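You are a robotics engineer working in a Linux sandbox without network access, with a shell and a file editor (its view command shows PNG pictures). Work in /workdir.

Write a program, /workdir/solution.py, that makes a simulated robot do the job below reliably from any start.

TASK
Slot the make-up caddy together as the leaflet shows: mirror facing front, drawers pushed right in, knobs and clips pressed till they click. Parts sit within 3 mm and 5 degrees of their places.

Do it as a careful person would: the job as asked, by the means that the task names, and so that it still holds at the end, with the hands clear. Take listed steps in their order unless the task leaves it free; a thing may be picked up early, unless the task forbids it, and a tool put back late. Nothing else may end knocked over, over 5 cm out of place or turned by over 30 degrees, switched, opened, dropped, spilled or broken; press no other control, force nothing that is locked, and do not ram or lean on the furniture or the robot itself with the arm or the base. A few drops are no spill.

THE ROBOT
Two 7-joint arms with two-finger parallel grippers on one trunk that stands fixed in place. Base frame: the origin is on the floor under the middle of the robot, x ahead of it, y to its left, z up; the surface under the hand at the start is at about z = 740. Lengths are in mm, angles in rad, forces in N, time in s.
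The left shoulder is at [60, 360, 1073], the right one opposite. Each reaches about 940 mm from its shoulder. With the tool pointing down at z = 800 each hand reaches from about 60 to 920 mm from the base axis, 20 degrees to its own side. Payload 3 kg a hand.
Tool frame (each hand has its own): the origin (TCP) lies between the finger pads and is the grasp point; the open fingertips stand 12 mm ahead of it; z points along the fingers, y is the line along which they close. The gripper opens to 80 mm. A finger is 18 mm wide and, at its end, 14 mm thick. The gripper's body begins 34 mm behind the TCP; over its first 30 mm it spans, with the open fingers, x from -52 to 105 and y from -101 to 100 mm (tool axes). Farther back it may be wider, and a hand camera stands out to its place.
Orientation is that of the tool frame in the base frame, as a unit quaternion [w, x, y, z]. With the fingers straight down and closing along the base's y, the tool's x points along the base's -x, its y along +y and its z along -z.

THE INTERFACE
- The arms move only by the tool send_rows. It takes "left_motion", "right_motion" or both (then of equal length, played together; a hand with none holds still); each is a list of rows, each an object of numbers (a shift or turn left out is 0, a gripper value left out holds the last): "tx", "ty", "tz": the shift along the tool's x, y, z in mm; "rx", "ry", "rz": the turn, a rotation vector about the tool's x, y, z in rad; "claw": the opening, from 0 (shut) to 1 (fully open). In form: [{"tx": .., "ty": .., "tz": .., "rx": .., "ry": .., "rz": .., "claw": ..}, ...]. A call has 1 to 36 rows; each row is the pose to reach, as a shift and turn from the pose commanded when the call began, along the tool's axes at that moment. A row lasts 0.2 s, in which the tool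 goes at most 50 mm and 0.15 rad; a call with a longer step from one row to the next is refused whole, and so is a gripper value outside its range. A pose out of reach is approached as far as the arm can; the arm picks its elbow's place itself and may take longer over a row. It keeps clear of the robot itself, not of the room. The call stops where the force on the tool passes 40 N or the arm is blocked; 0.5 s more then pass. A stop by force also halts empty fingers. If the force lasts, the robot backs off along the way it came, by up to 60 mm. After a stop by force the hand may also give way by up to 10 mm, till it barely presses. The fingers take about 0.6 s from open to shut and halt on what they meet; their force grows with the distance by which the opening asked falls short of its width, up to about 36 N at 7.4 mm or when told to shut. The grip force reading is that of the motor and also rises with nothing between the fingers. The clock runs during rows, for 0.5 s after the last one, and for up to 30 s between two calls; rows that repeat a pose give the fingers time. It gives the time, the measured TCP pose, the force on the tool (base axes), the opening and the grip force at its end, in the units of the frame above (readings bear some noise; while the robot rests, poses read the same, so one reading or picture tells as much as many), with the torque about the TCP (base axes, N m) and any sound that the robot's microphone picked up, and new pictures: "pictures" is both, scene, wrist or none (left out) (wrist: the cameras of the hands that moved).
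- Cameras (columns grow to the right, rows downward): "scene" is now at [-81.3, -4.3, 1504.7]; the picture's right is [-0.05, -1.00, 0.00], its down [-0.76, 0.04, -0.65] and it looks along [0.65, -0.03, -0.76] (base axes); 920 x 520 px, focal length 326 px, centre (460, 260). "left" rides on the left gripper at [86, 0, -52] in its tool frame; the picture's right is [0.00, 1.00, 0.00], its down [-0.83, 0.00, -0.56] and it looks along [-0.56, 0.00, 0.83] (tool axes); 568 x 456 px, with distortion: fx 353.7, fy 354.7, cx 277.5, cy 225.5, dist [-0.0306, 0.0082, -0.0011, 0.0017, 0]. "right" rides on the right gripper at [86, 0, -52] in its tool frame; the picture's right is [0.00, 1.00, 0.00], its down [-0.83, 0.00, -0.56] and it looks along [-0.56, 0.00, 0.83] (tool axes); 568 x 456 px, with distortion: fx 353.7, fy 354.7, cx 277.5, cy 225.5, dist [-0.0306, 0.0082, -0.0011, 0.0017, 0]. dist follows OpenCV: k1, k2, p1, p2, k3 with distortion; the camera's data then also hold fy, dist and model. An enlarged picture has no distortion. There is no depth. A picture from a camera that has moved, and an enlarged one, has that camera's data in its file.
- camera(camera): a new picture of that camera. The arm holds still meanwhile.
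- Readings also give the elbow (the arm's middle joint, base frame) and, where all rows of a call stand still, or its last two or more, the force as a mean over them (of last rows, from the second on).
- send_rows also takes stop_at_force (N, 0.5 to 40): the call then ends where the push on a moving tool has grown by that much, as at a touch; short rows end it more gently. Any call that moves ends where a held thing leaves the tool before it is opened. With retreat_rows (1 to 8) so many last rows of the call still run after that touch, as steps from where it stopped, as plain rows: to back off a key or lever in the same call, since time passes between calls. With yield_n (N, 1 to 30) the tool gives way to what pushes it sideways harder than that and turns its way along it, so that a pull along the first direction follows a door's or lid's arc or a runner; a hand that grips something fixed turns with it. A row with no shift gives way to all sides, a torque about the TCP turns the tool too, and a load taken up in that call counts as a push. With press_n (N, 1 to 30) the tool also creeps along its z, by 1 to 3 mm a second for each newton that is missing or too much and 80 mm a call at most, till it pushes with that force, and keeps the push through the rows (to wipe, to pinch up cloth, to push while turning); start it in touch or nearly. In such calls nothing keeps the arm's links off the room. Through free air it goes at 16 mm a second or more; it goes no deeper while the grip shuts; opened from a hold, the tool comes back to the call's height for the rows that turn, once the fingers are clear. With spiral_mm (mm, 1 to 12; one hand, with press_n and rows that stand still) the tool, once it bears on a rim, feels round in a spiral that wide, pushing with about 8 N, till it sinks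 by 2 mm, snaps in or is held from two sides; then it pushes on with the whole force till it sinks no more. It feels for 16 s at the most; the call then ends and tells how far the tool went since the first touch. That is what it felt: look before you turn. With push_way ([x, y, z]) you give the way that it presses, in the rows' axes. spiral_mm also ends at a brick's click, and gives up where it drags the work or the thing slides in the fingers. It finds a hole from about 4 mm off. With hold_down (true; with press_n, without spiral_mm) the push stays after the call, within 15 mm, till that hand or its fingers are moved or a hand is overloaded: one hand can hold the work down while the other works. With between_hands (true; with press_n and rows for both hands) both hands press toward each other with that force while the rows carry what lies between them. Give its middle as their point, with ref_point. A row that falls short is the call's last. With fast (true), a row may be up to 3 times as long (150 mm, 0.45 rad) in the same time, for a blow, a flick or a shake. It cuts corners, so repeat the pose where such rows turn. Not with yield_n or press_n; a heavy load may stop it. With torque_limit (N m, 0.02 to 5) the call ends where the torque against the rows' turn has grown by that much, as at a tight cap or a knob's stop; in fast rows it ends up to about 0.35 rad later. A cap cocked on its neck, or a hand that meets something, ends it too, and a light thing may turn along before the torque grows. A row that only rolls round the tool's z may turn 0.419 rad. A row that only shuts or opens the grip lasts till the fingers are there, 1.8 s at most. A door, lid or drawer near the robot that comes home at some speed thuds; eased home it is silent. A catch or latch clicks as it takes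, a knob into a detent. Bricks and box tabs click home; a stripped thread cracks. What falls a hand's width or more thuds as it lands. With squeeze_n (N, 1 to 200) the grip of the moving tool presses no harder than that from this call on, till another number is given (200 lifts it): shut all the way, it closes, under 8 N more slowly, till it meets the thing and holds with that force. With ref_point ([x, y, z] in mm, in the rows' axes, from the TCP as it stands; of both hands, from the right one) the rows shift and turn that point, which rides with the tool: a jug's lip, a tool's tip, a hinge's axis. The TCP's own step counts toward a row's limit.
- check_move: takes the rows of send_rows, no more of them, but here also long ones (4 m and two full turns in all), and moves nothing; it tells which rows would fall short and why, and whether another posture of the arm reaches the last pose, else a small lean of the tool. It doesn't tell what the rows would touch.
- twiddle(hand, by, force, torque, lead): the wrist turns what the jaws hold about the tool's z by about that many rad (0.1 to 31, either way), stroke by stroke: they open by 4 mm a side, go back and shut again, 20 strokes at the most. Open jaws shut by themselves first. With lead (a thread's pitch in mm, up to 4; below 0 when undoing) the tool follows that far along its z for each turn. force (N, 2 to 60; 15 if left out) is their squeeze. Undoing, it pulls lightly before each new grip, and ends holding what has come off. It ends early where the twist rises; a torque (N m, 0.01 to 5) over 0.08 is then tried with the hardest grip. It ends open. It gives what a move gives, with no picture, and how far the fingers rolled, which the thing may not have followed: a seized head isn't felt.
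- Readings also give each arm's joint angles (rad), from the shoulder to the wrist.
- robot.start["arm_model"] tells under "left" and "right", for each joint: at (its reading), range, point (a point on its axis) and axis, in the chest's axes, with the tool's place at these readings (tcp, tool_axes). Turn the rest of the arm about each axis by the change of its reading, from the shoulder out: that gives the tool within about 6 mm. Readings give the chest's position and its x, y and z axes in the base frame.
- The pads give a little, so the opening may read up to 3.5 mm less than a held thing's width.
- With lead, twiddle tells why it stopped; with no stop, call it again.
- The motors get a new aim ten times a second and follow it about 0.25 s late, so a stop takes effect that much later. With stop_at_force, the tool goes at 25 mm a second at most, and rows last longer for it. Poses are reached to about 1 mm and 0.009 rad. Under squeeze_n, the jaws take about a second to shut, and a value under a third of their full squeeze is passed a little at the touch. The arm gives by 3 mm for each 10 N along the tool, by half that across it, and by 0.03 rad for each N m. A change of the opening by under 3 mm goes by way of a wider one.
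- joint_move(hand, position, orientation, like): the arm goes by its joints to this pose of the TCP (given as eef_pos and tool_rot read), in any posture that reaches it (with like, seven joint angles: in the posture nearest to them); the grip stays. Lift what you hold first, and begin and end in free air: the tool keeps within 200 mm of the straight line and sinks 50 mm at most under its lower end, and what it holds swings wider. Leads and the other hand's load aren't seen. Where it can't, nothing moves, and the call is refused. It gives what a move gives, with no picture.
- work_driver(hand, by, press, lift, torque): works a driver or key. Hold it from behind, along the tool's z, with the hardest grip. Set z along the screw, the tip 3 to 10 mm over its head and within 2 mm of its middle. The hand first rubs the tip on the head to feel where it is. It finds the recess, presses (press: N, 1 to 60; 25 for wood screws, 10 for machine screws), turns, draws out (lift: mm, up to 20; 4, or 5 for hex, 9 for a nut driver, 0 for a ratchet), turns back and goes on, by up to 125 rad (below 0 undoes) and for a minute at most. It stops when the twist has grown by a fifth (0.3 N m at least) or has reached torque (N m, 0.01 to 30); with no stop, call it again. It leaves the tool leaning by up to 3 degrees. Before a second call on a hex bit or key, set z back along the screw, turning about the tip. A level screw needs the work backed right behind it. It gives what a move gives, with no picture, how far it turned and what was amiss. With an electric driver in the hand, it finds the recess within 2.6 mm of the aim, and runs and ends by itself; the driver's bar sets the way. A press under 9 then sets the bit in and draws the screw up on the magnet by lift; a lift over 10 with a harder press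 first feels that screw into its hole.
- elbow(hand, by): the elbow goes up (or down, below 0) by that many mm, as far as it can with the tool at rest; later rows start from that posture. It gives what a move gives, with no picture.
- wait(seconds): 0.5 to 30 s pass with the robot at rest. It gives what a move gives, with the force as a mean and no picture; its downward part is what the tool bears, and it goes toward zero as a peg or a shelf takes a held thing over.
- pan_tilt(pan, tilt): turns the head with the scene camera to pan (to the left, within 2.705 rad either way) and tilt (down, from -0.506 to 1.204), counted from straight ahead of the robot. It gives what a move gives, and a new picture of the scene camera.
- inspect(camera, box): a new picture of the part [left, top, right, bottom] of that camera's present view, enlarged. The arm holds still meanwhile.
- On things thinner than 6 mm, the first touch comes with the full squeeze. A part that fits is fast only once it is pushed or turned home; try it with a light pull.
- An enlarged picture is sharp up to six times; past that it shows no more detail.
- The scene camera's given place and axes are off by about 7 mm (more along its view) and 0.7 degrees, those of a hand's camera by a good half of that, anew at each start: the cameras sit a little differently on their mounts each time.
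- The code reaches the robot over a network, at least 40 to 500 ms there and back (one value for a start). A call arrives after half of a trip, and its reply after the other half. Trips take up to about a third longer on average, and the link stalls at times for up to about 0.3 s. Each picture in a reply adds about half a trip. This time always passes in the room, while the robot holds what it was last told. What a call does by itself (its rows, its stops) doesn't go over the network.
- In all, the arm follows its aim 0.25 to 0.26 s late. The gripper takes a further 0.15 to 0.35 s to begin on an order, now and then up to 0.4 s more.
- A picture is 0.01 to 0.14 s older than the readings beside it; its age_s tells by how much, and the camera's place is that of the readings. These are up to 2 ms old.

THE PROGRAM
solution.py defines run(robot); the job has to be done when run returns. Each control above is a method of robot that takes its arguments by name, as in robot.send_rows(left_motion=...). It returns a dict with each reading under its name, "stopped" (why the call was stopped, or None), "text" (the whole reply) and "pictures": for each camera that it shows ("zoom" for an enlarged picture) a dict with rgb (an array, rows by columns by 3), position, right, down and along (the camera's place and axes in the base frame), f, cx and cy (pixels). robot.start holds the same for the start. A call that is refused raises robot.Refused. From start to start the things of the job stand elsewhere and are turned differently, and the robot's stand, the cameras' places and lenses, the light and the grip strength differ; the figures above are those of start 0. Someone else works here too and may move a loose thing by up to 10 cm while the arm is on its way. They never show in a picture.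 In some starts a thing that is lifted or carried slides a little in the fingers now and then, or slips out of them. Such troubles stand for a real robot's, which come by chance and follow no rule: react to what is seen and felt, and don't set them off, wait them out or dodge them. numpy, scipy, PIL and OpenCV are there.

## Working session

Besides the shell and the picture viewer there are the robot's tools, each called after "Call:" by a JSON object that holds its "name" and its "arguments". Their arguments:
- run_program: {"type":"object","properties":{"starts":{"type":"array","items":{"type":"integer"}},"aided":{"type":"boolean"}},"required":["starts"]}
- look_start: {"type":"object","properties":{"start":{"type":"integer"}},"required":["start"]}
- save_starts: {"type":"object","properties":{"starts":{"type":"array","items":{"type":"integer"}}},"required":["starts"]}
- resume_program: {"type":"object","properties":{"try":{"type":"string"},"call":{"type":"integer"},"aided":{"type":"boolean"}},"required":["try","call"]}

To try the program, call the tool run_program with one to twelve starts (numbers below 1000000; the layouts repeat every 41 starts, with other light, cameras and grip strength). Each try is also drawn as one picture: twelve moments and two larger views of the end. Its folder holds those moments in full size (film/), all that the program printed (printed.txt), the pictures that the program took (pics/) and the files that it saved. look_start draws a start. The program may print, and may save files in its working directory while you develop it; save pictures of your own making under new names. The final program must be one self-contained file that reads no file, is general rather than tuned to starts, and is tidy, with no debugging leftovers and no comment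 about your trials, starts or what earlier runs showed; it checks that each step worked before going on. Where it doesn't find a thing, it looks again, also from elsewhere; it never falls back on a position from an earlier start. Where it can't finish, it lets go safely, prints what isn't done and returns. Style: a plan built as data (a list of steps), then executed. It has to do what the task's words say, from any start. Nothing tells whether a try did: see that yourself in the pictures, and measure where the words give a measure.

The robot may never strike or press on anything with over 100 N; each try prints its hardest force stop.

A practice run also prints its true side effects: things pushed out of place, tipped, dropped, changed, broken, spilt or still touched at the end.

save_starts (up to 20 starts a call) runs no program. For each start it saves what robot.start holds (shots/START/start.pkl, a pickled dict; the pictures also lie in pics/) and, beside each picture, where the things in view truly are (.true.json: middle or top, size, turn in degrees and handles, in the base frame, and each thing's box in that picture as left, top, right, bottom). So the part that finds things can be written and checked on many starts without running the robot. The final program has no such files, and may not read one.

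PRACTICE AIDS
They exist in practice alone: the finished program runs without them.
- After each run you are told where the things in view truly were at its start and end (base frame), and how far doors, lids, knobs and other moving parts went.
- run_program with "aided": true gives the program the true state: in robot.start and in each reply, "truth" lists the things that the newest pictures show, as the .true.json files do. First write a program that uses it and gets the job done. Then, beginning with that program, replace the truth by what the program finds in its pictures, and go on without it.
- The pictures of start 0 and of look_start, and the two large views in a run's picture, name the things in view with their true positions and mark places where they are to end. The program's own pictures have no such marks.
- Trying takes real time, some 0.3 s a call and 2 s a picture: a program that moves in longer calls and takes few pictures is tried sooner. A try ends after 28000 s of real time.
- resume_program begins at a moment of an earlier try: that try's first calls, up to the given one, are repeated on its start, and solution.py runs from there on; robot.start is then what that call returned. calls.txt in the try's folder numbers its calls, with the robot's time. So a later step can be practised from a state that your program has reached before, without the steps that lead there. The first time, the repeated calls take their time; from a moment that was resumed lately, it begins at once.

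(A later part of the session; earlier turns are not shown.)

```bash
cd /workdir && ls && wc -l src/*.py && diff -r src src_bak_0330
```

```text
dev
pics
runs
shots
solution.py
src
src_bak_0100
src_bak_0330
src_bak_2000
src_bak_2100
src_bak_2130
src_bak_2300
start0
   122 src/10_frames.py
   377 src/20_shapes.py
   402 src/30_vision.py
   279 src/40_arms.py
   260 src/50_bench.py
   107 src/60_survey.py
   172 src/70_take.py
   155 src/72_regrasp.py
    63 src/75_turn.py
   246 src/77_room.py
   298 src/80_set.py
   201 src/90_plan.py
  2682 total
diff -r src/20_shapes.py src_bak_0330/20_shapes.py
179,180c179
<     flip is the axis about which half a turn changes nothing but the place of its mark, if it has one.
<     A face counts as marked if it shows more than the given contrast."""
---
>     flip is the axis about which half a turn changes nothing but the place of its mark, if it has one."""
182,183c181,182
<     def __init__(self, colour, solids, rests=(), mark=None, flip=None, contrast=.25, step=4.):
<         self.colour, self.solids, self.rests, self.mark, self.contrast = colour, solids, rests, mark, contrast
---
>     def __init__(self, colour, solids, rests=(), mark=None, flip=None, step=4.):
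>         self.colour, self.solids, self.rests, self.mark = colour, solids, rests, mark
334,335c333
<                [frame(), frame(z=37, rx=180), frame(z=45, ry=90), frame(z=50, rx=90)],
<                marking(rectangle(-3, 3, 15.5, 21.5), 50, UPRIGHT), 'z')
---
>                [frame(), frame(z=37, rx=180), frame(z=45, ry=90), frame(z=50, rx=90)], marking(rectangle(-3, 3, 15.5, 21.5), 50, UPRIGHT), 'z')
344c342
<              marking(rectangle(-10.3, 10.3, -2.8, 2.8), 0, frame(rx=180)), 'x', contrast=.8, step=2)
---
>              marking(rectangle(-10.3, 10.3, -2.8, 2.8), 0, frame(rx=180)), 'x', step=2)
diff -r src/30_vision.py src_bak_0330/30_vision.py
8a9
> MARK_CONTRAST = .25
262,270d262
< 
< 
< def way_round(body, views, scene):
<     """How much the views speak for the body's pose and against the flipped one; a face in a view counts up to 1."""
<     local, score = body.local, 0.
<     for sign, body.local in ((-1, local @ body.shape.flip), (1, local)):
<         contrasts = [mark_contrast(view, body, scene) for view in views]
<         score += sign * sum(min(c / body.shape.contrast - 1, 1) for c in contrasts if c is not None)
<     return score
diff -r src/50_bench.py src_bak_0330/50_bench.py
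225,227c225,226
<     def orient(self, body, views=(), sure=.6):
<         """Where a body's outline is the same two ways round, its mark tells which way it is.
<         Its faces are looked at one by one until the pictures are that sure."""
---
>     def orient(self, body, views=()):
>         """Where a body's outline is the same two ways round, its mark tells which way it is."""
231a231,236
> 
>         def evidence(pose, view):
>             body.pose = pose
>             contrast = mark_contrast(view, body, self.scene)
>             return 0 if contrast is None else min(contrast - MARK_CONTRAST, MARK_CONTRAST)
> 
233,234c238
<         body.pose = ways[0]
<         score = way_round(body, views, self.scene)
---
>         score = sum(evidence(ways[0], view) - evidence(ways[1], view) for view in views)
236c240
<             if abs(score) < sure:
---
>             if abs(score) < .15:
242c246,247
<                     score -= sign * way_round(body, [view], self.scene)
---
>                     flipped = body.pose
>                     score += sign * (evidence(flipped @ body.shape.flip, view) - evidence(flipped, view))
```

```bash
cd /workdir && cat src/80_set.py
```

```text
# ---------------------------------------------------------------------- setting a part in

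ON_TABLE = np.array([1.5, 1.5, .4, .05, .05, .6])
IN_PLACE = np.array([.5, .5, .4, .7, .7, .3])


@dataclass
class Job:
    """How one part gets to its place. Offsets are (x, y, z and turns) from home, in the caddy's frame."""
    part: str
    hands: tuple
    home: np.ndarray
    grasps: list
    approach: list          # offsets on the way to the last one, at which the part is lined up
    entry: tuple = ()       # offsets from there on to where it is let go, if that is not home
    mates: tuple = ()       # the parts it has to meet, if not just the base
    way: tuple = (0, 0, -1)
    force: float = 8.
    pushes: tuple = ()      # how the fingertips can push it home
    backstop: tuple = ()    # how the other hand backs the back board meanwhile
    clicks: bool = False
    play: tuple = (0, 0, 0)     # how far from home nothing guides it

    def pose(self, offset):
        """The part's pose in the caddy's frame at that offset."""
        return frame(*(self.home[:3, 3] + offset[:3]), *offset[3:]) @ frame(*-self.home[:3, 3]) @ self.home

    @property
    def last(self):
        return self.entry[-1] if self.entry else (0, 0, 0)

    def path(self, caddy):
        """The part's poses on its way into the caddy."""
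        return [caddy @ self.pose(offset) for offset in (*self.approach, *self.entry, self.last)]


def see_caddy(bench, views):
    """Fits the caddy to the views."""
    base = bench['base']
    base.pose = levelled(base.pose, bench.racks[2, 3] + 12)
    if track(bench.riders(base), ON_TABLE, (6, 6, 1, 1, 1, 6), views, bench.scene) < .5:
        raise Trouble('the caddy is not where it was')


def sight(bench, hand, job, views):
    """Fits the held part and the caddy to the views. Returns the frame that the part has to be brought to."""
    part, base = hand.load, bench['base']
    mates = [bench[name] for name in job.mates]
    see_caddy(bench, views)
    square_up(hand)
    if track([part], in_hand_spread(part), (4, 1, 4, 1, 4, 1), views, bench.scene, hand.pose) < .45:
        raise Trouble(f'the {part.name} is not seen in the hand')
    refine([Guess([part], in_hand_spread(part) / 2, hand.pose),
            Guess([b for b in bench.riders(base) if b not in mates], ON_TABLE / 2)]
           + [Guess([mate], IN_PLACE, base.pose @ frame(*bench.jobs[mate.name].home[:3, 3])) for mate in mates],
           views, bench.scene)
    offsets = []
    for mate in mates:
        nearest = mate.shape.skin[part.shape.nearness(place(inv(part.pose) @ mate.pose, mate.shape.skin), 200).argmin()]
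        offsets.append(place(mate.pose, nearest) - place(base.pose @ bench.jobs[mate.name].home, nearest))
    return shifted(base.pose, np.mean(offsets, 0)) if mates else base.pose


def post_observer(bench, hand, points, poses):
    """Brings the other hand's camera to where it sees the points across this hand's line of sight, while this
    hand is at the first of the poses. It stays out of the way of all the poses."""
    joints = hand.arm.follow(np.array([[hand.pose, *poses]]), hand.joints[None])[0][0, 1:]
    stages = [hand.bodies(pose, posture) for pose, posture in zip(poses, joints)]
    middle = points.mean(0)
    own = unit((poses[0] @ hand.camera.mount)[:3, 3] - middle)

    def across(eye):
        return np.linalg.norm(np.cross(unit(eye - middle), own)) + .3 * abs(unit(eye - middle) @ poses[0][:3, 1])

    pose = bench.vantage(hand.other, points, slopes=(22, 35, 48), distances=(290, 380),
                         avoid=sum(stages, hand.bodies()), screens=stages[0], merit=across)
    if pose is None:
        raise Trouble('there is no place to watch from')
    if gap(pose, hand.other.pose)[0] > 5:
        bench.travel(hand.other, pose)
    hand.other.spread(FULL_OPENING)


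def both_views(bench, hand, part):
    """Pictures of the part and the caddy by both hands, and a close one of a small part."""
    points = padded(np.vstack([part.points, bench['base'].points]), 8)
    views = [hand.picture(points), hand.other.picture(points)]
    if part.shape.size < 50:
        views.append(hand.other.picture(padded(part.points, 45)))
    return views


def reach_for(bench, hand, part, touching, way, later):
    """Brings the shut fingers to 12 mm short of the part. Returns the pose, in its frame, at which they touch it."""
    touch = best_grasp(bench, hand, part, touching, [part.pose, later])[1]
    if not touch:
        raise Trouble(f'there is no room to push on the {part.name}')
    pose = part.pose @ touch.pose
    pose = shifted(pose, -way * ((FINGER.skin * [1, 0, 1] - [0, 0, TIP]) @ (way @ pose[:3, :3])).max())
    start = shifted(pose, -12 * way)
    bench.travel(hand, backed(start, 40))
    hand.spread(0)
    hand.line(start, pace=10)
    return inv(part.pose) @ pose


def draw_back(hand, way):
    hand.line(shifted(hand.pose, -10 * way), pace=4)
    hand.line(backed(hand.aimed, 60))


def feed(hand, goal, way, beyond, force):
    """Takes a part along its way to the goal, aiming so far beyond it. Where it rubs, the hand goes on from
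    where the part has led it."""
    for _ in range(5):
        before = hand.pose
        ran = hand.line(shifted(goal, beyond * way), pace=2, stop_at_force=force)
        missing = (goal - hand.pose)[:3, 3] @ way
        if ran or missing < 2 or (hand.pose - before)[:3, 3] @ way < 2:
            return
        goal = shifted(hand.pose, missing * way)


def press_till_click(hand, way):
    """Presses harder, and rocks the part a little, until a click is heard. Tells whether it was."""
    give = .15 + .15 * (way @ hand.pose[:3, 2]) ** 2        # mm for each N
    pressed, pivot = shifted(hand.pose, 24 * give * way), frame(*place(hand.load.local, hand.load.shape.middle))
    for angle in (0, 2.5, -2.5, 5, -5):
        if hand.load.clicked or not hand.line(pressed @ pivot @ frame(ry=angle) @ inv(pivot), pace=1.5):
            break
    return hand.load.clicked


def enter(bench, hand, job, tool, way):
    """Takes the lined-up part in. Tells whether it got there; if not, it is drawn out again."""
    beyond = 0 if any(job.last) else job.force * (.5 if job.backstop else .3)
    passed = [hand.aimed]
    for pose in map(tool, job.entry[:-1]):
        if not any(hand.line(pose, pace=2, stop_at_force=force) for force in (job.force, 3)):
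            break
        passed.append(pose)
    else:
        feed(hand, tool(job.last), way, beyond, job.force)
    missing = (tool(job.last) - hand.pose)[:3, 3]
    arrived = np.linalg.norm(missing - way * min(missing @ way, 0)) < 3
    if job.clicks:
        arrived = hand.load.clicked or arrived and (press_till_click(hand, way) or bool(job.pushes))
    if arrived:
        hand.ease()
    else:
        hand.line(*passed[::-1], pace=4)
    return arrived


def set_in(bench, hand, job):
    """Brings the held part to where it is let go."""
    part, base, back_board = hand.load, bench['base'], bench['back board']
    target, lined_up = base.pose, job.approach[-1]

    def tool(offset):
        return target @ job.pose(offset) @ inv(part.local)

    bench.travel(hand, tool(job.approach[0]))
    watched = np.vstack([place(target @ job.pose(offset), thinned(part.shape.skin, count))
                         for offset, count in ((lined_up, 200), (job.last, 100))])
    for attempt in range(3):
        post_observer(bench, hand, watched, [tool(lined_up), tool(job.last), backed(tool(job.last), 70)])
        if not attempt and len(job.approach) > 1:
            target = sight(bench, hand, job, both_views(bench, hand, part))
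            hand.line(*map(tool, job.approach), pace=5, stop_at_force=6)
        target = sight(bench, hand, job, both_views(bench, hand, part))
        way = target[:3, :3] @ job.way
        if job.backstop:
            touch = reach_for(bench, hand.other, back_board, job.backstop, -way, back_board.pose)
            hand.other.line(shifted(back_board.pose @ touch, -3 * way), pace=1, stop_at_force=2)
        hand.trim(tool(lined_up))
        arrived = enter(bench, hand, job, tool, way)
        if job.backstop:
            draw_back(hand.other, -way)
        if arrived:
            if job.backstop:
                base.pose = shifted(base.pose, way * ((hand.pose - tool(job.last))[:3, 3] @ way))
            return
    hand.line(*map(tool, job.approach[::-1]), pace=5, stop_at_force=6)
    hand.grasp = replace(hand.grasp, pose=inv(part.local))      # it is no longer trusted as the job's grasp
    raise Trouble(f'the {part.name} does not go in')


def push_home(bench, hand, job):
    """Pushes a part the rest of its way with the fingertips."""
    part, caddy = bench[job.part], bench['base'].pose
    way = caddy[:3, :3] @ job.way
    home = shifted(part.pose, way * ((caddy @ job.home - part.pose)[:3, 3] @ way))
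    touch = reach_for(bench, hand, part, job.pushes, way, home)
    hand.working_on = part
    hand.line(shifted(home @ touch, (2 + .3 * job.force * abs(way[2])) * way), pace=2, stop_at_force=job.force)
    part.pose = home
    draw_back(hand, way)
    hand.spread(FULL_OPENING)


def shift_home(bench, hand, job):
    """Lifts a part that stands free a little, and puts it down on its place."""
    part, base = bench[job.part], bench['base']
    grip(bench, hand, part, job.grasps, [part.pose])
    goal = base.pose @ job.home @ inv(part.local)
    hand.line(raised(hand.aimed, 3), raised(goal, 3), pace=2)
    hand.trim(raised(goal, 3))
    hand.line(goal, pace=1, stop_at_force=4)
    let_go(hand, base)
    hand.spread(FULL_OPENING)


def misplacement(bench, part, views):
    """How far (mm, degrees) the views show a part in the caddy to be from its home."""
    job, base = bench.jobs[part.name], bench['base']
    spread = np.r_[.5 + 2 * np.abs(job.way) + job.play, .7, .7, .7]
    anchor = frame(*part.middle) @ frame(rz=heading(base.pose))
    support = track([part], spread, (5, 5, 2, 4, 4, 4), views, bench.scene, anchor)
    middle = frame(*part.shape.middle)
    return gap(job.home @ middle, part.local @ middle) if support > .5 else (np.inf, np.inf)


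def check(bench, hand, job):
    """Makes sure that a part sits in its place, and helps it there if it is short of it."""
    part = bench[job.part]
    for tolerance in (2, 2, 2.4, 2.8):
        with hand.reserved():
            post_observer(bench, hand, part.points, [hand.pose])
        views = both_views(bench, hand, part)
        see_caddy(bench, views)
        distance, angle = misplacement(bench, part, views)
        if (part.clicked and distance < 4) if job.clicks else (distance < tolerance and angle < 4):
            print(f'{part.name}: {distance:.1f} mm and {angle:.1f} degrees from its place')
            part.local, part.seated = part.local if any(job.play) else job.home, True
            return
        if np.isinf(distance):
            break
        if any(job.play):
            shift_home(bench, hand, job)
        elif job.pushes:
            push_home(bench, hand, job)
    if part.seated and part.shape not in FITTINGS:
        part.local = job.home
        raise Lasting(f'the {part.name} no longer sits right')
    part.lose()
    raise Trouble(f'the {part.name} does not sit right')


def adopt(bench, job, within):
    """Counts a loose part to the caddy if it is no farther than that from its home, on its way in."""
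    part, home = bench[job.part], bench['base'].pose @ job.home
    shape, way = part.shape, bench['base'].pose[:3, :3] @ job.way
    short = np.clip((place(home, shape.middle) - part.middle) @ way, 0, within)
    seen = inv(shifted(home, -short * way)) @ part.pose
    marked = shape.mark is None or shape is CUP or np.linalg.norm((place(seen, shape.mark[:, :3]) - shape.mark[:, :3]).mean(0)) < 5
    if shape.nearness(place(seen, shape.skin), 5).max() < 3 and marked:
        part.parent, part.pose = bench['base'], shifted(home, -short * way)


def mount(bench, job):
    """Fetches a part, sets it in and checks it. Called again, it goes on from how things stand."""
    part, base = bench[job.part], bench['base']
    if not part.parent and (not job.clicks or part.clicked):
        adopt(bench, job, 2)
    if not part.parent and job.pushes and not job.clicks and np.isinf(merit(bench, job)[0]):
        adopt(bench, job, 50)
    if part.parent is base:
        hand = getattr(bench, job.hands[0])
        bench.look(hand, part.points)
    else:
        hand = fetch(bench, job)
        with hand.reserved():
            set_in(bench, hand, job)
            let_go(hand, base)
            hand.spread(FULL_OPENING)
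    check(bench, hand, job)


def look_over(bench):
    """Looks at the finished caddy from several sides, and sees to every part that is not in its place."""
    views = bench.look_round(np.vstack([body.points for body in bench.riders(bench['base'])]), 10, 340)
    if len(views) < 2:
        raise Trouble('there is no place to look from')
    see_caddy(bench, views)
    doubtful = []
    for job in bench.jobs.values():
        part = bench[job.part]
        before = part.local
        distance, angle = misplacement(bench, part, views)
        part.local = before
        built_in = np.isinf(distance) and part.seated and part.shape not in FITTINGS
        if part.parent is not bench['base'] or (distance > 2.5 or angle > 4) and not built_in:
            doubtful.append(job)
    for job in doubtful:
        mount(bench, job)
```

```bash
cd /workdir && cat src/30_vision.py src/50_bench.py
```

```text
# ---------------------------------------------------------------------- seeing

# log(red / green) and log(blue / green) of each material
TINTS = {'white': (.04, .03), 'table': (.13, -.32), 'pink': (.40, .06), 'purple': (.16, .34),
         'teal': (-.55, -.10), 'brown': (.40, -.52), 'brass': (.22, -.75)}
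DIRECTIONS = 8
VIEW_PLAY = (.25, .25, .25, .04, .04, .04)


class View:
    """An undistorted picture with its camera's pose (x right, y down, z ahead)."""

    def __init__(self, picture, pose, screens=(), cast=(0, 0)):
        self.pose, self.screens = pose, screens
        self.focal, self.centre = picture['f'], np.array([picture['cx'], picture['cy']])
        self.rgb = picture['rgb']
        self.image = cv2.GaussianBlur(self.rgb.astype(np.float32), (0, 0), .9)
        self.size = np.array(self.image.shape[1::-1])
        logs = np.log(self.image + 2)
        self.tint = logs[..., [0, 2]] - logs[..., [1]] - np.float32(cast)
        self.material = np.argmin([((self.tint - np.float32(t)) ** 2).sum(-1) for t in TINTS.values()], 0)
        self.edge_maps = {}

    def project(self, points):
        """Pixels and depths of points in the room."""
        local = place(inv(self.pose), points)
        depth = np.maximum(local[..., 2], 1.)
        return local[..., :2] / depth[..., None] * self.focal + self.centre, depth

    def holds(self, pixels, border=4):
        return ((pixels >= border) & (pixels < self.size - border)).all(-1)

    def look_up(self, image, pixels, *layer):
        cell = np.clip(pixels + .5, 0, self.size - 1).astype(int)
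        return image[(*layer, cell[..., 1], cell[..., 0])]

    def on_level(self, pixels, z):
        """Where the rays through the pixels meet the level z."""
        flat = (np.asarray(pixels, float) - self.centre) / self.focal
        rays = np.concatenate([flat, np.ones_like(flat[..., :1])], -1) @ self.pose[:3, :3].T
        return self.pose[:3, 3] + rays * (z - self.pose[2, 3]) / np.minimum(rays[..., 2:], -1e-3)

    def mask(self, colour):
        glint = (self.image[..., :2].min(-1) > 235) & (colour == 'brass')
        return (self.material == list(TINTS).index(colour)) & (self.image.max(-1) > 22) | glint

    def edge_map(self, colour):
        """For each direction, how many pixels it is to the next such edge beside that colour."""
        if colour not in self.edge_maps:
            logs = np.log(self.image + 25)
            dx, dy = (np.int16(cv2.Sobel(logs, cv2.CV_32F, *d) * 250) for d in ((1, 0), (0, 1)))
            edges = (cv2.Canny(dx, dy, 22, 45, L2gradient=True) > 0) & (
                cv2.dilate(np.uint8(self.mask(colour)), np.ones((7, 7))) > 0)
            dx, dy = np.float32(dx), np.float32(dy)
            across = np.arctan2(2 * (dx * dy).sum(-1), (dx * dx - dy * dy).sum(-1)) / (2 * np.pi) * DIRECTIONS
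            off = [abs((across - k + DIRECTIONS / 2) % DIRECTIONS - DIRECTIONS / 2) for k in range(DIRECTIONS)]
            self.edge_maps[colour] = np.stack([
                cv2.distanceTransform(np.uint8(~(edges & (o < 1))), cv2.DIST_L2, 3) for o in off])
        return self.edge_maps[colour]

    def across(self, points, directions):
        """Pixels, depths, and the normals in the picture, of edge samples."""
        pixels, depth = self.project(points)
        along = unit(self.project(points + directions * .1)[0] - pixels)
        return pixels, depth, along[:, ::-1] * [-1, 1]

    def nearest_edge(self, pixels, normals, reach):
        """How far along its normal each pixel's likeliest edge is, and how clear it is (0 to 1)."""
        steps = np.arange(-np.ceil(reach) - 1.5, np.ceil(reach) + 1.6, .5)
        profile = 0
        for aside in (-1.5, 0, 1.5):
            at = np.float32((pixels + aside * normals[:, ::-1] * [1, -1])[:, None] + steps[:, None] * normals[:, None])
            profile = profile + cv2.remap(self.image, at, None, cv2.INTER_CUBIC, borderMode=cv2.BORDER_REPLICATE) / 3
        slope = np.linalg.norm(profile[:, 2:] - profile[:, :-2], axis=2)
        slope /= .02 * profile.mean((1, 2))[:, None] + 1.2
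        before, here, after, steps = slope[:, :-2], slope[:, 1:-1], slope[:, 2:], steps[2:-2]
        clear = here ** 2 / (here ** 2 + 1) * ((here >= before) & (here >= after) & (here > .5))
        best = (np.arange(len(pixels)), (clear * here ** .25 * np.exp(-(steps / reach) ** 2)).argmax(1))
        bend = np.minimum(before[best] - 2 * here[best] + after[best], -1e-6)
        return steps[best[1]] + .25 * np.clip((before[best] - after[best]) / bend, -2, 2), clear[best]

    def unhidden(self, points, scene):
        seen = self.holds(self.project(points)[0])
        return seen & ~hidden_from(self.pose[:3, 3], points, [*scene, *self.screens], seen)

    def edges_of(self, bodies, scene):
        """Places and directions of the bodies' edges that the picture should show."""
        found = []
        for body in bodies:
            table, pose = body.shape.edges, body.pose
            sight = unit(place(inv(pose), self.pose[:3, 3]) - table[:, :3])
            least, most = np.sort([(table[:, k:k + 3] * sight).sum(1) for k in (6, 9)], 0)
            shown = np.where(table[:, 12] > 0, most > .18, (most > 0) & (least <= 0))
            shown &= ((least > 0) | (table[:, 13] == 0)) & (abs((table[:, 3:6] * sight).sum(1)) < .95)
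            found.append(np.c_[place(pose, table[shown, :3]), table[shown, 3:6] @ pose[:3, :3].T])
        found = np.vstack(found)
        found = found[self.unhidden(found[:, :3], scene)]
        return found[:, :3], found[:, 3:]

    def skin_of(self, bodies, scene):
        """Points on the bodies that the picture should show, and the number of each one's material."""
        points = [body.points for body in bodies]
        kinds = np.repeat([list(TINTS).index(body.shape.colour) for body in bodies], [len(p) for p in points])
        seen = self.unhidden(np.vstack(points), scene)
        return np.vstack(points)[seen], kinds[seen]


def hidden_from(eye, points, bodies, asked=True):
    hidden = np.zeros(len(points), bool)
    for body in bodies:
        rest, back = np.flatnonzero(asked & ~hidden), inv(body.pose)
        if len(rest):
            hidden[rest] = body.shape.screening(place(back, points[rest]), place(back, eye)) > 0
    return hidden


class Guess:
    """Bodies that move as one with the first, and how far off (mm, degrees) they may be along an anchor's axes."""

    def __init__(self, bodies, spread, anchor=None):
        self.bodies, self.spread = bodies, np.array(spread, float)
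        self.anchor = frame(*bodies[0].middle) if anchor is None else anchor
        self.first = [body.pose for body in bodies]
        self.step, self.support, self.seen = np.zeros(6), 0., 0

    def motion(self, step):
        return self.anchor @ twist(step) @ inv(self.anchor)

    def settle_at(self, step):
        self.step = step
        for body, pose in zip(self.bodies, self.first):
            body.pose = self.motion(step) @ pose


def search(guess, views, scene, tries=600, rounds=6):
    """Moves a guess to where edges and colours match best within its spread, and returns that match."""
    clues = []
    for view in views:
        points, directions = (thinned(part, 220) for part in view.edges_of(guess.bodies, scene))
        if len(points) > 5:
            normals = view.across(points, directions)[2]
            kinds = np.round(np.arctan2(normals[:, 1], normals[:, 0]) / np.pi * DIRECTIONS).astype(int) % DIRECTIONS
            skin, materials = (thinned(part, 80) for part in view.skin_of(guess.bodies, scene))
            maps = [view.edge_map(colour) for colour in {body.shape.colour for body in guess.bodies}]
            clues.append((view, points, kinds, np.bincount(kinds)[kinds] ** -.5, np.min(maps, 0), skin, materials))
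    if not clues:
        return 0.

    def match(steps, tolerance):
        motions, total = guess.motion(steps) @ inv(guess.motion(guess.step)), 0
        for view, points, kinds, weights, edge_map, skin, materials in clues:
            pixels, depth = view.project(place(motions, points))
            off = view.look_up(edge_map, pixels, kinds) / np.maximum(tolerance * view.focal / depth, 1.2)
            total = total + np.where(view.holds(pixels), 1 / (1 + off ** 2), .3) @ weights / weights.sum()
            if len(skin):
                total += .4 * (view.look_up(view.material, view.project(place(motions, skin))[0]) == materials).mean(1)
        return total / len(clues) - .004 * ((steps / guess.spread) ** 2).sum(1)

    dice = np.random.default_rng(0)
    best, spread = guess.step[None], guess.spread
    tolerance = max(.35 * spread[:3].max(), .6)
    for _ in range(rounds):
        steps = np.vstack([best, best[dice.integers(len(best), size=tries)] + dice.normal(size=(tries, 6)) * spread])
        scores = match(steps, tolerance)
        best = steps[np.argsort(-scores)[:tries // 30]]
        spread, tolerance = spread * .55, max(tolerance * .6, .4)
    guess.settle_at(best[0])
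    return scores.max()


def refine(guesses, views, scene):
    """Fits the guesses to the edges in all views at once; each view may be a little off as well."""
    spreads = np.array([guess.spread for guess in guesses] + [VIEW_PLAY] * len(views))
    state = np.array([guess.step for guess in guesses] + [np.zeros(6)] * len(views))
    first = [view.pose for view in views]

    def pull(gradient, points, pose):
        turn = np.cross(points - pose[:3, 3], gradient) * np.radians(1)
        return np.c_[gradient @ pose[:3, :3], turn @ pose[:3, :3]]

    for reach in (4, 3, 2, 1.5):
        rows = []
        for (v, view), (g, guess) in itertools.product(enumerate(views), enumerate(guesses)):
            points, directions = view.edges_of(guess.bodies, scene)
            if not len(points):
                continue
            pixels, depth, normals = view.across(points, directions)
            offset, clear = view.nearest_edge(pixels, normals, reach)
            slant = ((pixels - view.centre) * normals).sum(1)
            gradient = np.c_[normals * view.focal, -slant] @ view.pose[:3, :3].T / depth[:, None]
            jacobian = np.zeros((len(points), *state.shape))
            jacobian[:, g] = pull(gradient, points, guess.anchor @ frame(*guess.step[:3]))
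            jacobian[:, len(guesses) + v] = -pull(gradient, points, view.pose)
            noise = np.hypot(.4, .15 * view.focal / depth)
            rows.append((jacobian.reshape(len(points), -1) / noise[:, None], offset / noise, clear,
                         np.full(len(points), g)))
        if not rows:
            break
        jacobian, offset, clear, owner = (np.concatenate(part) for part in zip(*rows))
        change, prior = np.zeros(state.size), spreads.ravel() ** -2.
        for slack in (reach, reach / 2, 1, 1):
            weight = .5 * clear / (1 + ((offset - jacobian @ change) / max(slack, 1)) ** 2)
            change = np.linalg.solve((jacobian.T * weight) @ jacobian + np.diag(prior),
                                     jacobian.T @ (weight * offset) - prior * state.ravel())
        state += change.reshape(state.shape)
        agrees = (clear > .3) & (abs(offset - jacobian @ change) < 2)
        for g, guess in enumerate(guesses):
            guess.settle_at(state[g])
            guess.seen = int((owner == g).sum())
            guess.support = agrees[owner == g].sum() / max(guess.seen, 8)
        for view, pose, step in zip(views, first, state[len(guesses):]):
            view.pose = pose @ twist(step)
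    for view, pose in zip(views, first):
        view.pose = pose


def fit(guesses, views, scene):
    for guess in guesses:
        search(guess, views, scene)
    refine(guesses, views, scene)
    return min(guess.support for guess in guesses)


def track(bodies, spread, widening, views, scene, anchor=None):
    """Fits bodies right where they should be, or farther off if they clearly suit the pictures better there."""
    fits = []
    for factor, bonus in ((None, .12), (1, .08), (widening, 0)):
        guess = Guess(bodies, spread * (1 if factor is None else np.array(factor)), anchor)
        (refine if factor is None else fit)([guess], views, scene)
        fits.append((guess.support + bonus, guess, guess.step))
        guess.settle_at(np.zeros(6))
        if guess.support > .78:
            break
    _, guess, step = max(fits, key=lambda result: result[0])
    guess.settle_at(step)
    return guess.support


def colour_match(view, bodies, poses):
    """How well the picture's colours suit the bodies, with the first of them at each of the poses."""
    points = thinned(place(inv(bodies[0].pose), np.vstack([body.points for body in bodies])), 240)
    kinds = thinned(np.concatenate([[list(TINTS).index(b.shape.colour)] * len(b.points) for b in bodies]), 240)
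    scores = []
    for some in np.array_split(poses, len(poses) // 2000 + 1):
        pixels = view.project(place(some, points))[0]
        scores.append(((view.look_up(view.material, pixels) == kinds) & view.holds(pixels, 0)).mean(1))
    return np.concatenate(scores)


def mark_contrast(view, body, scene):
    """How much the picture changes across the edges at which the body's mark should be; None if they don't show."""
    mark = body.shape.mark
    inward = np.cross(mark[:, 6:9], mark[:, 3:6])
    points = place(body.pose, mark[:, None, :3] + np.linspace(-1, 3, 9)[:, None] * inward[:, None])
    shown = view.unhidden(points[:, 0], scene)
    if shown.mean() < .6 or unit(view.pose[:3, 3] - points[0, 0]) @ body.pose[:3, :3] @ mark[0, 6:9] < .3:
        return None
    profiles = np.log(view.look_up(view.image, view.project(points[shown])[0]) + 10)
    return np.percentile(np.ptp(profiles, axis=1).max(1), 60)


def way_round(body, views, scene):
    """How much the views speak for the body's pose and against the flipped one; a face in a view counts up to 1."""
    local, score = body.local, 0.
    for sign, body.local in ((-1, local @ body.shape.flip), (1, local)):
        contrasts = [mark_contrast(view, body, scene) for view in views]
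        score += sign * sum(min(c / body.shape.contrast - 1, 1) for c in contrasts if c is not None)
    return score


def pixels_to(mask):
    return cv2.distanceTransform(np.uint8(~mask), cv2.DIST_L2, 3)


class Clue:
    """What a view tells of where a thing of some colour is, given the things that are known.
    Pixels of that colour which no known thing explains are called fresh."""

    def __init__(self, view, colour, known, level):
        self.view, self.level, eye = view, level, view.pose[:3, 3]
        grid = np.stack(np.meshgrid(*[np.arange(1, size + 1, 3) for size in view.size]), -1)
        far = view.on_level(grid.reshape(-1, 2), level)
        before, alike = np.zeros(len(far)), np.zeros(len(far), np.uint8)
        for body in [*known, *view.screens]:
            found = body.shape.screening(place(inv(body.pose), far), place(inv(body.pose), eye))
            alike[found > before] = body.shape.colour in (colour, None)
            before = np.maximum(before, found)
< truncated lines 290-372 >
...ore(poses, tolerance))[:40]]
        seeds += [(pose, freedom) for pose in poses]
    poses, freedom = map(np.array, zip(*seeds))
    for shrink in .72 ** np.arange(9):
        steps = dice.normal(size=(len(poses), 24, 6)) * freedom[:, None] * np.repeat([tolerance, 14], 3) * shrink
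        steps *= np.linspace(0, 1.5, 24)[:, None]
        children = twist(steps.reshape(-1, 6)).reshape(-1, 24, 4, 4)
        children[..., :3, :3] = children[..., :3, :3] @ poses[:, None, :3, :3]
        children[..., :3, 3] += poses[:, None, :3, 3]
        scores = score(children.reshape(-1, 4, 4), max(tolerance * shrink, tolerance / 5)).reshape(-1, 24)
        order = np.argsort(-scores.max(1))[:max(int(.8 * len(poses)), 40)]
        poses, freedom = children[order, scores.argmax(1)[order]], freedom[order]

    finds, tried = [], []
    hints = [] if hint is None else [(hint, tumbled)]
    for pose, free in [*hints, *zip(poses @ centred, freedom)]:
        if len(tried) == 10 or any(np.array_equal(free, kind) and np.all(np.less(gap(pose, other), (tolerance, 15)))
                                   for other, kind in tried):
            continue
        tried.append((pose, free))
        body.pose = pose
        guess = Guess(group, np.repeat([tolerance / 3, 2.5], 3) * np.maximum(free, .02 if len(views) > 1 else .15))
        search(guess, views, others + group, tries=240, rounds=4)
        refine([guess], views, others + group)
        shown, coloured, fresh, explained = np.sum([clue.tally(body) for clue in clues], 0)
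        sunk = max(-room_for(shape.skin, body.pose[None], others, 1)[0], level - body.points[:, 2].min())
        quality = (guess.support * min(coloured / max(shown, .3) + .1, 1) * min((explained + .03) / (fresh + .03) + .1, 1)
                   - free[2] * (.07 + .03 * max(sunk - 1.5, 0)))
        finds.append((quality * (guess.support * guess.seen) ** .4, quality, body.pose))
    body.local = before
    return max(finds, key=lambda find: find[0])[1:]


# ---------------------------------------------------------------------- the bench

TABLE_LEVEL = 740.
DOWN = frame(ry=180)        # the tool pointing down and closing along y


class Bench:
    """Everything that is known about the room, and the moves and looks that need that knowledge."""

    def __init__(self, robot, jobs):
        self.robot, self.jobs = robot, {job.part: job for job in jobs}
        self.left, self.right = Hand('left', robot), Hand('right', robot)
        self.hands = self.right.other, self.left.other = self.left, self.right
        self.head, self.racks = None, None
        self.things, self.surroundings = {}, []

    def __getitem__(self, name):
        return self.things[name]

    @property
    def scene(self):
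        """The things whose places are known."""
        return [body for body in self.things.values() if body.known]

    def riders(self, body):
        """The body and all that rides on it."""
        return [body] + [rider for rider in self.things.values() if rider.parent is body]

    def imagined(self, poses):
        """The bench as it would be with the named things at these poses; None takes a thing away."""
        other = copy.copy(self)
        other.things = {**self.things, **{name: Body(name, self[name].shape, pose) for name, pose in poses.items()}}
        return other

    # ------------------------------------------------------------------ moving

    def obstacles(self, hand, ignore=()):
        return [Body(body.name, CUP_BERTH, body.pose) if body.shape is CUP and not body.parent else body
                for body in self.scene + self.surroundings if body is not hand.load and body not in ignore]

    def free_way(self, hand, goal, posture):
        """Postures from over the hand to over the goal, with a free swing of the joints from each to the next."""
        obstacles = self.obstacles(hand) + hand.other.bodies()

        def passable(poses, joints):
            (postures,), (awkward,) = hand.arm.follow(poses[None], joints[None])
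            space = hand.clearance(poses, postures, obstacles, 12)
            least = min(space[poses[:, 2, 3].argmin()], 10) - 2
            return postures, np.isfinite(awkward) & (space > (least if joints is hand.joints else max(least, -3)))

        def leads_to_goal(postures, free):
            return free.all() and abs(postures[-1] - posture).max() < .3

        def rise(pose, joints, level):
            if pose[2, 3] < level - 15:
                poses = np.array([pose, *between(pose, raised(pose, level - pose[2, 3]), 25)])
                postures, free = passable(poses, joints)
                for last in range(np.argmin([*free[1:], False]), 0, -1):
                    if pose is not goal or leads_to_goal(*passable(poses[last::-1], postures[last])):
                        return poses[last], postures[last]
            return pose, joints

        def swings(first, last, least, wanted):
            joints = np.linspace(first, last, int(abs(last - first).max() / .07) + 8)
            space = hand.clearance(hand.arm.forward(joints)[0], joints, obstacles, 40)
            ramp = 2. * np.arange(len(joints)) - 1
            needed = np.clip(np.minimum(space[0] + ramp, space[-1] + ramp[::-1]), least, wanted)
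            return np.all(space > (needed if least else np.minimum(needed, space[0] + ramp)))

        ends = []
        for level in (0, *np.arange(160, 480, 45) + TABLE_LEVEL):
            ends.append((rise(hand.pose, hand.joints, level), rise(goal, posture, level)))
            if swings(ends[-1][0][1], ends[-1][1][1], 17, 35):
                return ends[-1]
        detours = hand.arm.solve([frame(x, hand.side * y, TABLE_LEVEL + 380) @ DOWN
                                  for x in (500, 350) for y in (200, 380)])[0]
        detours[:, 6] = (hand.joints[6] + posture[6]) / 2
        detours = [(), *zip(zip(hand.arm.forward(detours)[0], detours))]
        for margins, detour, (first, last) in itertools.product(((17, 26), (0, 12)), detours, ends[::-2]):
            stops = first, *detour, last
            if all(swings(a[1], b[1], *margins) for a, b in zip(stops, stops[1:])):
                return stops
        return None

    def travel(self, hand, goal):
        """Takes the hand to the goal through free air; an idle other hand makes way."""
        other = hand.other
        joints, awkward = hand.arm.solve(goal)
        if np.isinf(awkward[0]):
            raise NoWay(f'a place is out of the {hand.name} hand\'s reach')
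        crowded = hand.clearance(goal[None], joints, other.bodies(), 70)[0] < 70
        way = None if crowded and not other.busy else self.free_way(hand, goal, joints[0])
        if not way and not other.busy:
            with hand.reserved():
                self.park(other)
            way = self.free_way(hand, goal, joints[0])
        if not way:
            raise NoWay(f'there is no free way for the {hand.name} hand')
        (top, _), *stops = way
        if top is hand.pose or hand.line(top):
            for pose, posture in stops:
                hand.swing(pose, posture)
            if pose is goal or hand.line(goal):
                return
        raise Trouble(f'the {hand.name} hand met something on its way')

    @staticmethod
    def parking(hand):
        return frame(340, hand.side * 390, TABLE_LEVEL + 400) @ DOWN

    def parked(self, hand):
        return gap(hand.pose, self.parking(hand))[0] < 20

    def park(self, hand):
        if not self.parked(hand):
            self.travel(hand, self.parking(hand))

    # ------------------------------------------------------------------ looking

    def vantage(self, hand, points, headings=range(-180, 180, 20), slopes=(56, 40), distances=(270,),
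                avoid=(), screens=(), merit=lambda eye: 0):
        """The tool pose from which the hand's camera sees the points best, or None."""
        middle, points = points.mean(0), thinned(points, 150)
        eyes = []
        for turn, slope, distance in itertools.product(headings, slopes, distances):
            way = frame(ry=slope, rz=turn)
            eyes.append(aim(middle - distance * way[:3, 0], way[:3, 0], way[:3, 2]))
        poses = np.array(eyes) @ inv(hand.camera.mount)
        joints, awkward = hand.arm.solve(poses)
        obstacles = self.obstacles(hand) + list(avoid)
        screens = [body for body in self.scene if body.parent not in self.hands] + list(screens)
        ranked = []
        for k in np.flatnonzero(np.isfinite(awkward)):
            shown = 1 - hidden_from(eyes[k][:3, 3], points, screens).mean()
            effort = .04 * awkward[k] + .03 * abs(joints[k] - hand.joints).max()
            ranked.append((shown * (1 + merit(eyes[k][:3, 3])) - effort, k))
        for _, k in sorted(ranked, reverse=True):
            if hand.clearance(poses[k:k + 1], joints[k:k + 1], obstacles, 40, FULL_OPENING)[0] > 32 and (
                    not hand.other.busy or self.free_way(hand, poses[k], joints[k])):
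                return poses[k]
        return None

    def look(self, hand, points, margin=15., **wishes):
        """Goes to a good vantage and returns a picture of the points, or None if there is no vantage."""
        pose = self.vantage(hand, points, **wishes)
        if pose is None:
            return None
        try:
            self.travel(hand, pose)
        except NoWay:
            return None
        if not hand.load:
            hand.spread(FULL_OPENING)
        return hand.picture(padded(points, margin))

    def look_with_either(self, points, margin=15., **wishes):
        """Like look, with whichever hand is free and nearest."""
        middle = points.mean(0)
        hands = sorted(self.hands, key=lambda hand: (bool(hand.load), np.linalg.norm(hand.arm.points[0] - middle)))
        views = (self.look(hand, points, margin, **wishes) for hand in hands if not hand.busy)
        return next(filter(None, views), None)

    def look_round(self, points, margin, distance):
        """Pictures of the points from three sides that differ as much as they can."""
        middle, views = points.mean(0), []

        def unlike(eye):
            return 3 * min([1] + [np.linalg.norm(unit(eye - middle) - unit(view.pose[:3, 3] - middle)) for view in views])

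        for _ in range(3):
            view = self.look_with_either(points, margin, headings=range(-180, 180, 30), slopes=(56, 40, 75),
                                         distances=(distance,), merit=unlike)
            views += [view] if view else []
        return views

    def head_picture(self, points):
        return self.head.picture(np.eye(4), points, self.left.bodies() + self.right.bodies())

    # ------------------------------------------------------------------ finding

    def work_area(self, points):
        local = place(inv(self.racks), points)[..., :2]
        return ((local > np.array(WORK_AREA)[:, 0]) & (local < np.array(WORK_AREA)[:, 1])).all(-1)

    def sweep(self, spot, radius):
        """Pictures of patches of the table, with each patch's middle and radius; the first are round the spot."""
        def patch(centre, half):
            return centre + half * np.array([(x, y, 0) for x in (-1, 0, 1) for y in (-1, 0, 1)])

        spot = np.r_[spot[:2], self.racks[2, 3]]
        centres = place(self.racks, [(x, y, 0) for x in (-100, -280, -460) for y in range(-380, 420, 195)])
        centres = [spot, *sorted(centres, key=lambda centre: np.linalg.norm(centre - spot))]
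        for count, centre in enumerate(centres):
            if count < 2:
                for hand in self.hands:
                    if not hand.busy:
                        self.park(hand)
                middle, reach = (place(self.racks, (-250, 0, 0)), 520) if count else (spot, radius)
                yield [self.head_picture(patch(middle, reach))], middle, reach
            yield self.look_round(patch(centre, 70), 90, 370), centre, 160

    def seek(self, body, views, spot, radius, hint=None):
        group = self.riders(body)
        others = [thing for thing in self.scene + self.surroundings[1:] if thing not in group]
        spot = np.r_[spot[:2], self.racks[2, 3]]
        return seek(group, views, others, spot, radius, self.work_area, hint) if views else (0., None)

    def examine(self, body, pose):
        """Looks at a find from near by and from several sides, and keeps it if those pictures bear it out."""
        size = body.shape.size
        for _ in range(2):
            body.pose = pose
            before = body.middle
            views = self.look_round(body.points, 25 + size / 6, 230 + size / 2)
            body.lose()
            quality, pose = self.seek(body, views, before, 20 + size / 4, pose)
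            if quality < .25:
                return
            if quality > .45 and np.linalg.norm(place(pose, body.shape.middle) - before) < 25 + size / 6:
                body.pose = pose
                return self.orient(body, views) if len(self.riders(body)) == 1 else None

    def orient(self, body, views=(), sure=.6):
        """Where a body's outline is the same two ways round, its mark tells which way it is.
        Its faces are looked at one by one until the pictures are that sure."""
        mark, ways = body.shape.mark, [body.pose, body.pose @ body.shape.flip]
        if mark is None:
            body.pose = max(ways, key=lambda pose: pose[2, 2])
            return
        ways.sort(key=lambda pose: pose[:3, :3] @ mark[0, 6:9] @ (.3, 0, -1))
        body.pose = ways[0]
        score = way_round(body, views, self.scene)
        for sign, (pose, flipped) in ((1, ways), (-1, ways[::-1])):
            if abs(score) < sure:
                body.pose = pose
                points, normal = place(pose, mark[:, :3] + mark[:, 6:9]), pose[:3, :3] @ mark[0, 6:9]
                view = self.look_with_either(points, body.shape.size / 2, merit=lambda eye: unit(eye - points[0]) @ normal)
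                body.pose = flipped
                if view and fit([Guess([body], (6, 6, 2, .3, .3, 1.5))], [view], self.scene) > .4:
                    score -= sign * way_round(body, [view], self.scene)
        body.pose = ways[int(score < 0)]

    def locate(self, bodies, spot, radius=200., closely=True):
        """Finds the bodies, wherever on the table they are and however they lie."""
        for body in bodies:
            body.lose()
        for views, centre, reach in self.sweep(spot, radius):
            for body in bodies:
                if body.local is None:
                    quality, pose = self.seek(body, views, centre, reach)
                    if closely and quality > .15:
                        self.examine(body, pose)
                    elif quality > .45:
                        body.pose = pose
                        self.orient(body)
            if all(body.local is not None for body in bodies):
                return
        raise Lasting('not found: ' + ', '.join(body.name for body in bodies if body.local is None))
```

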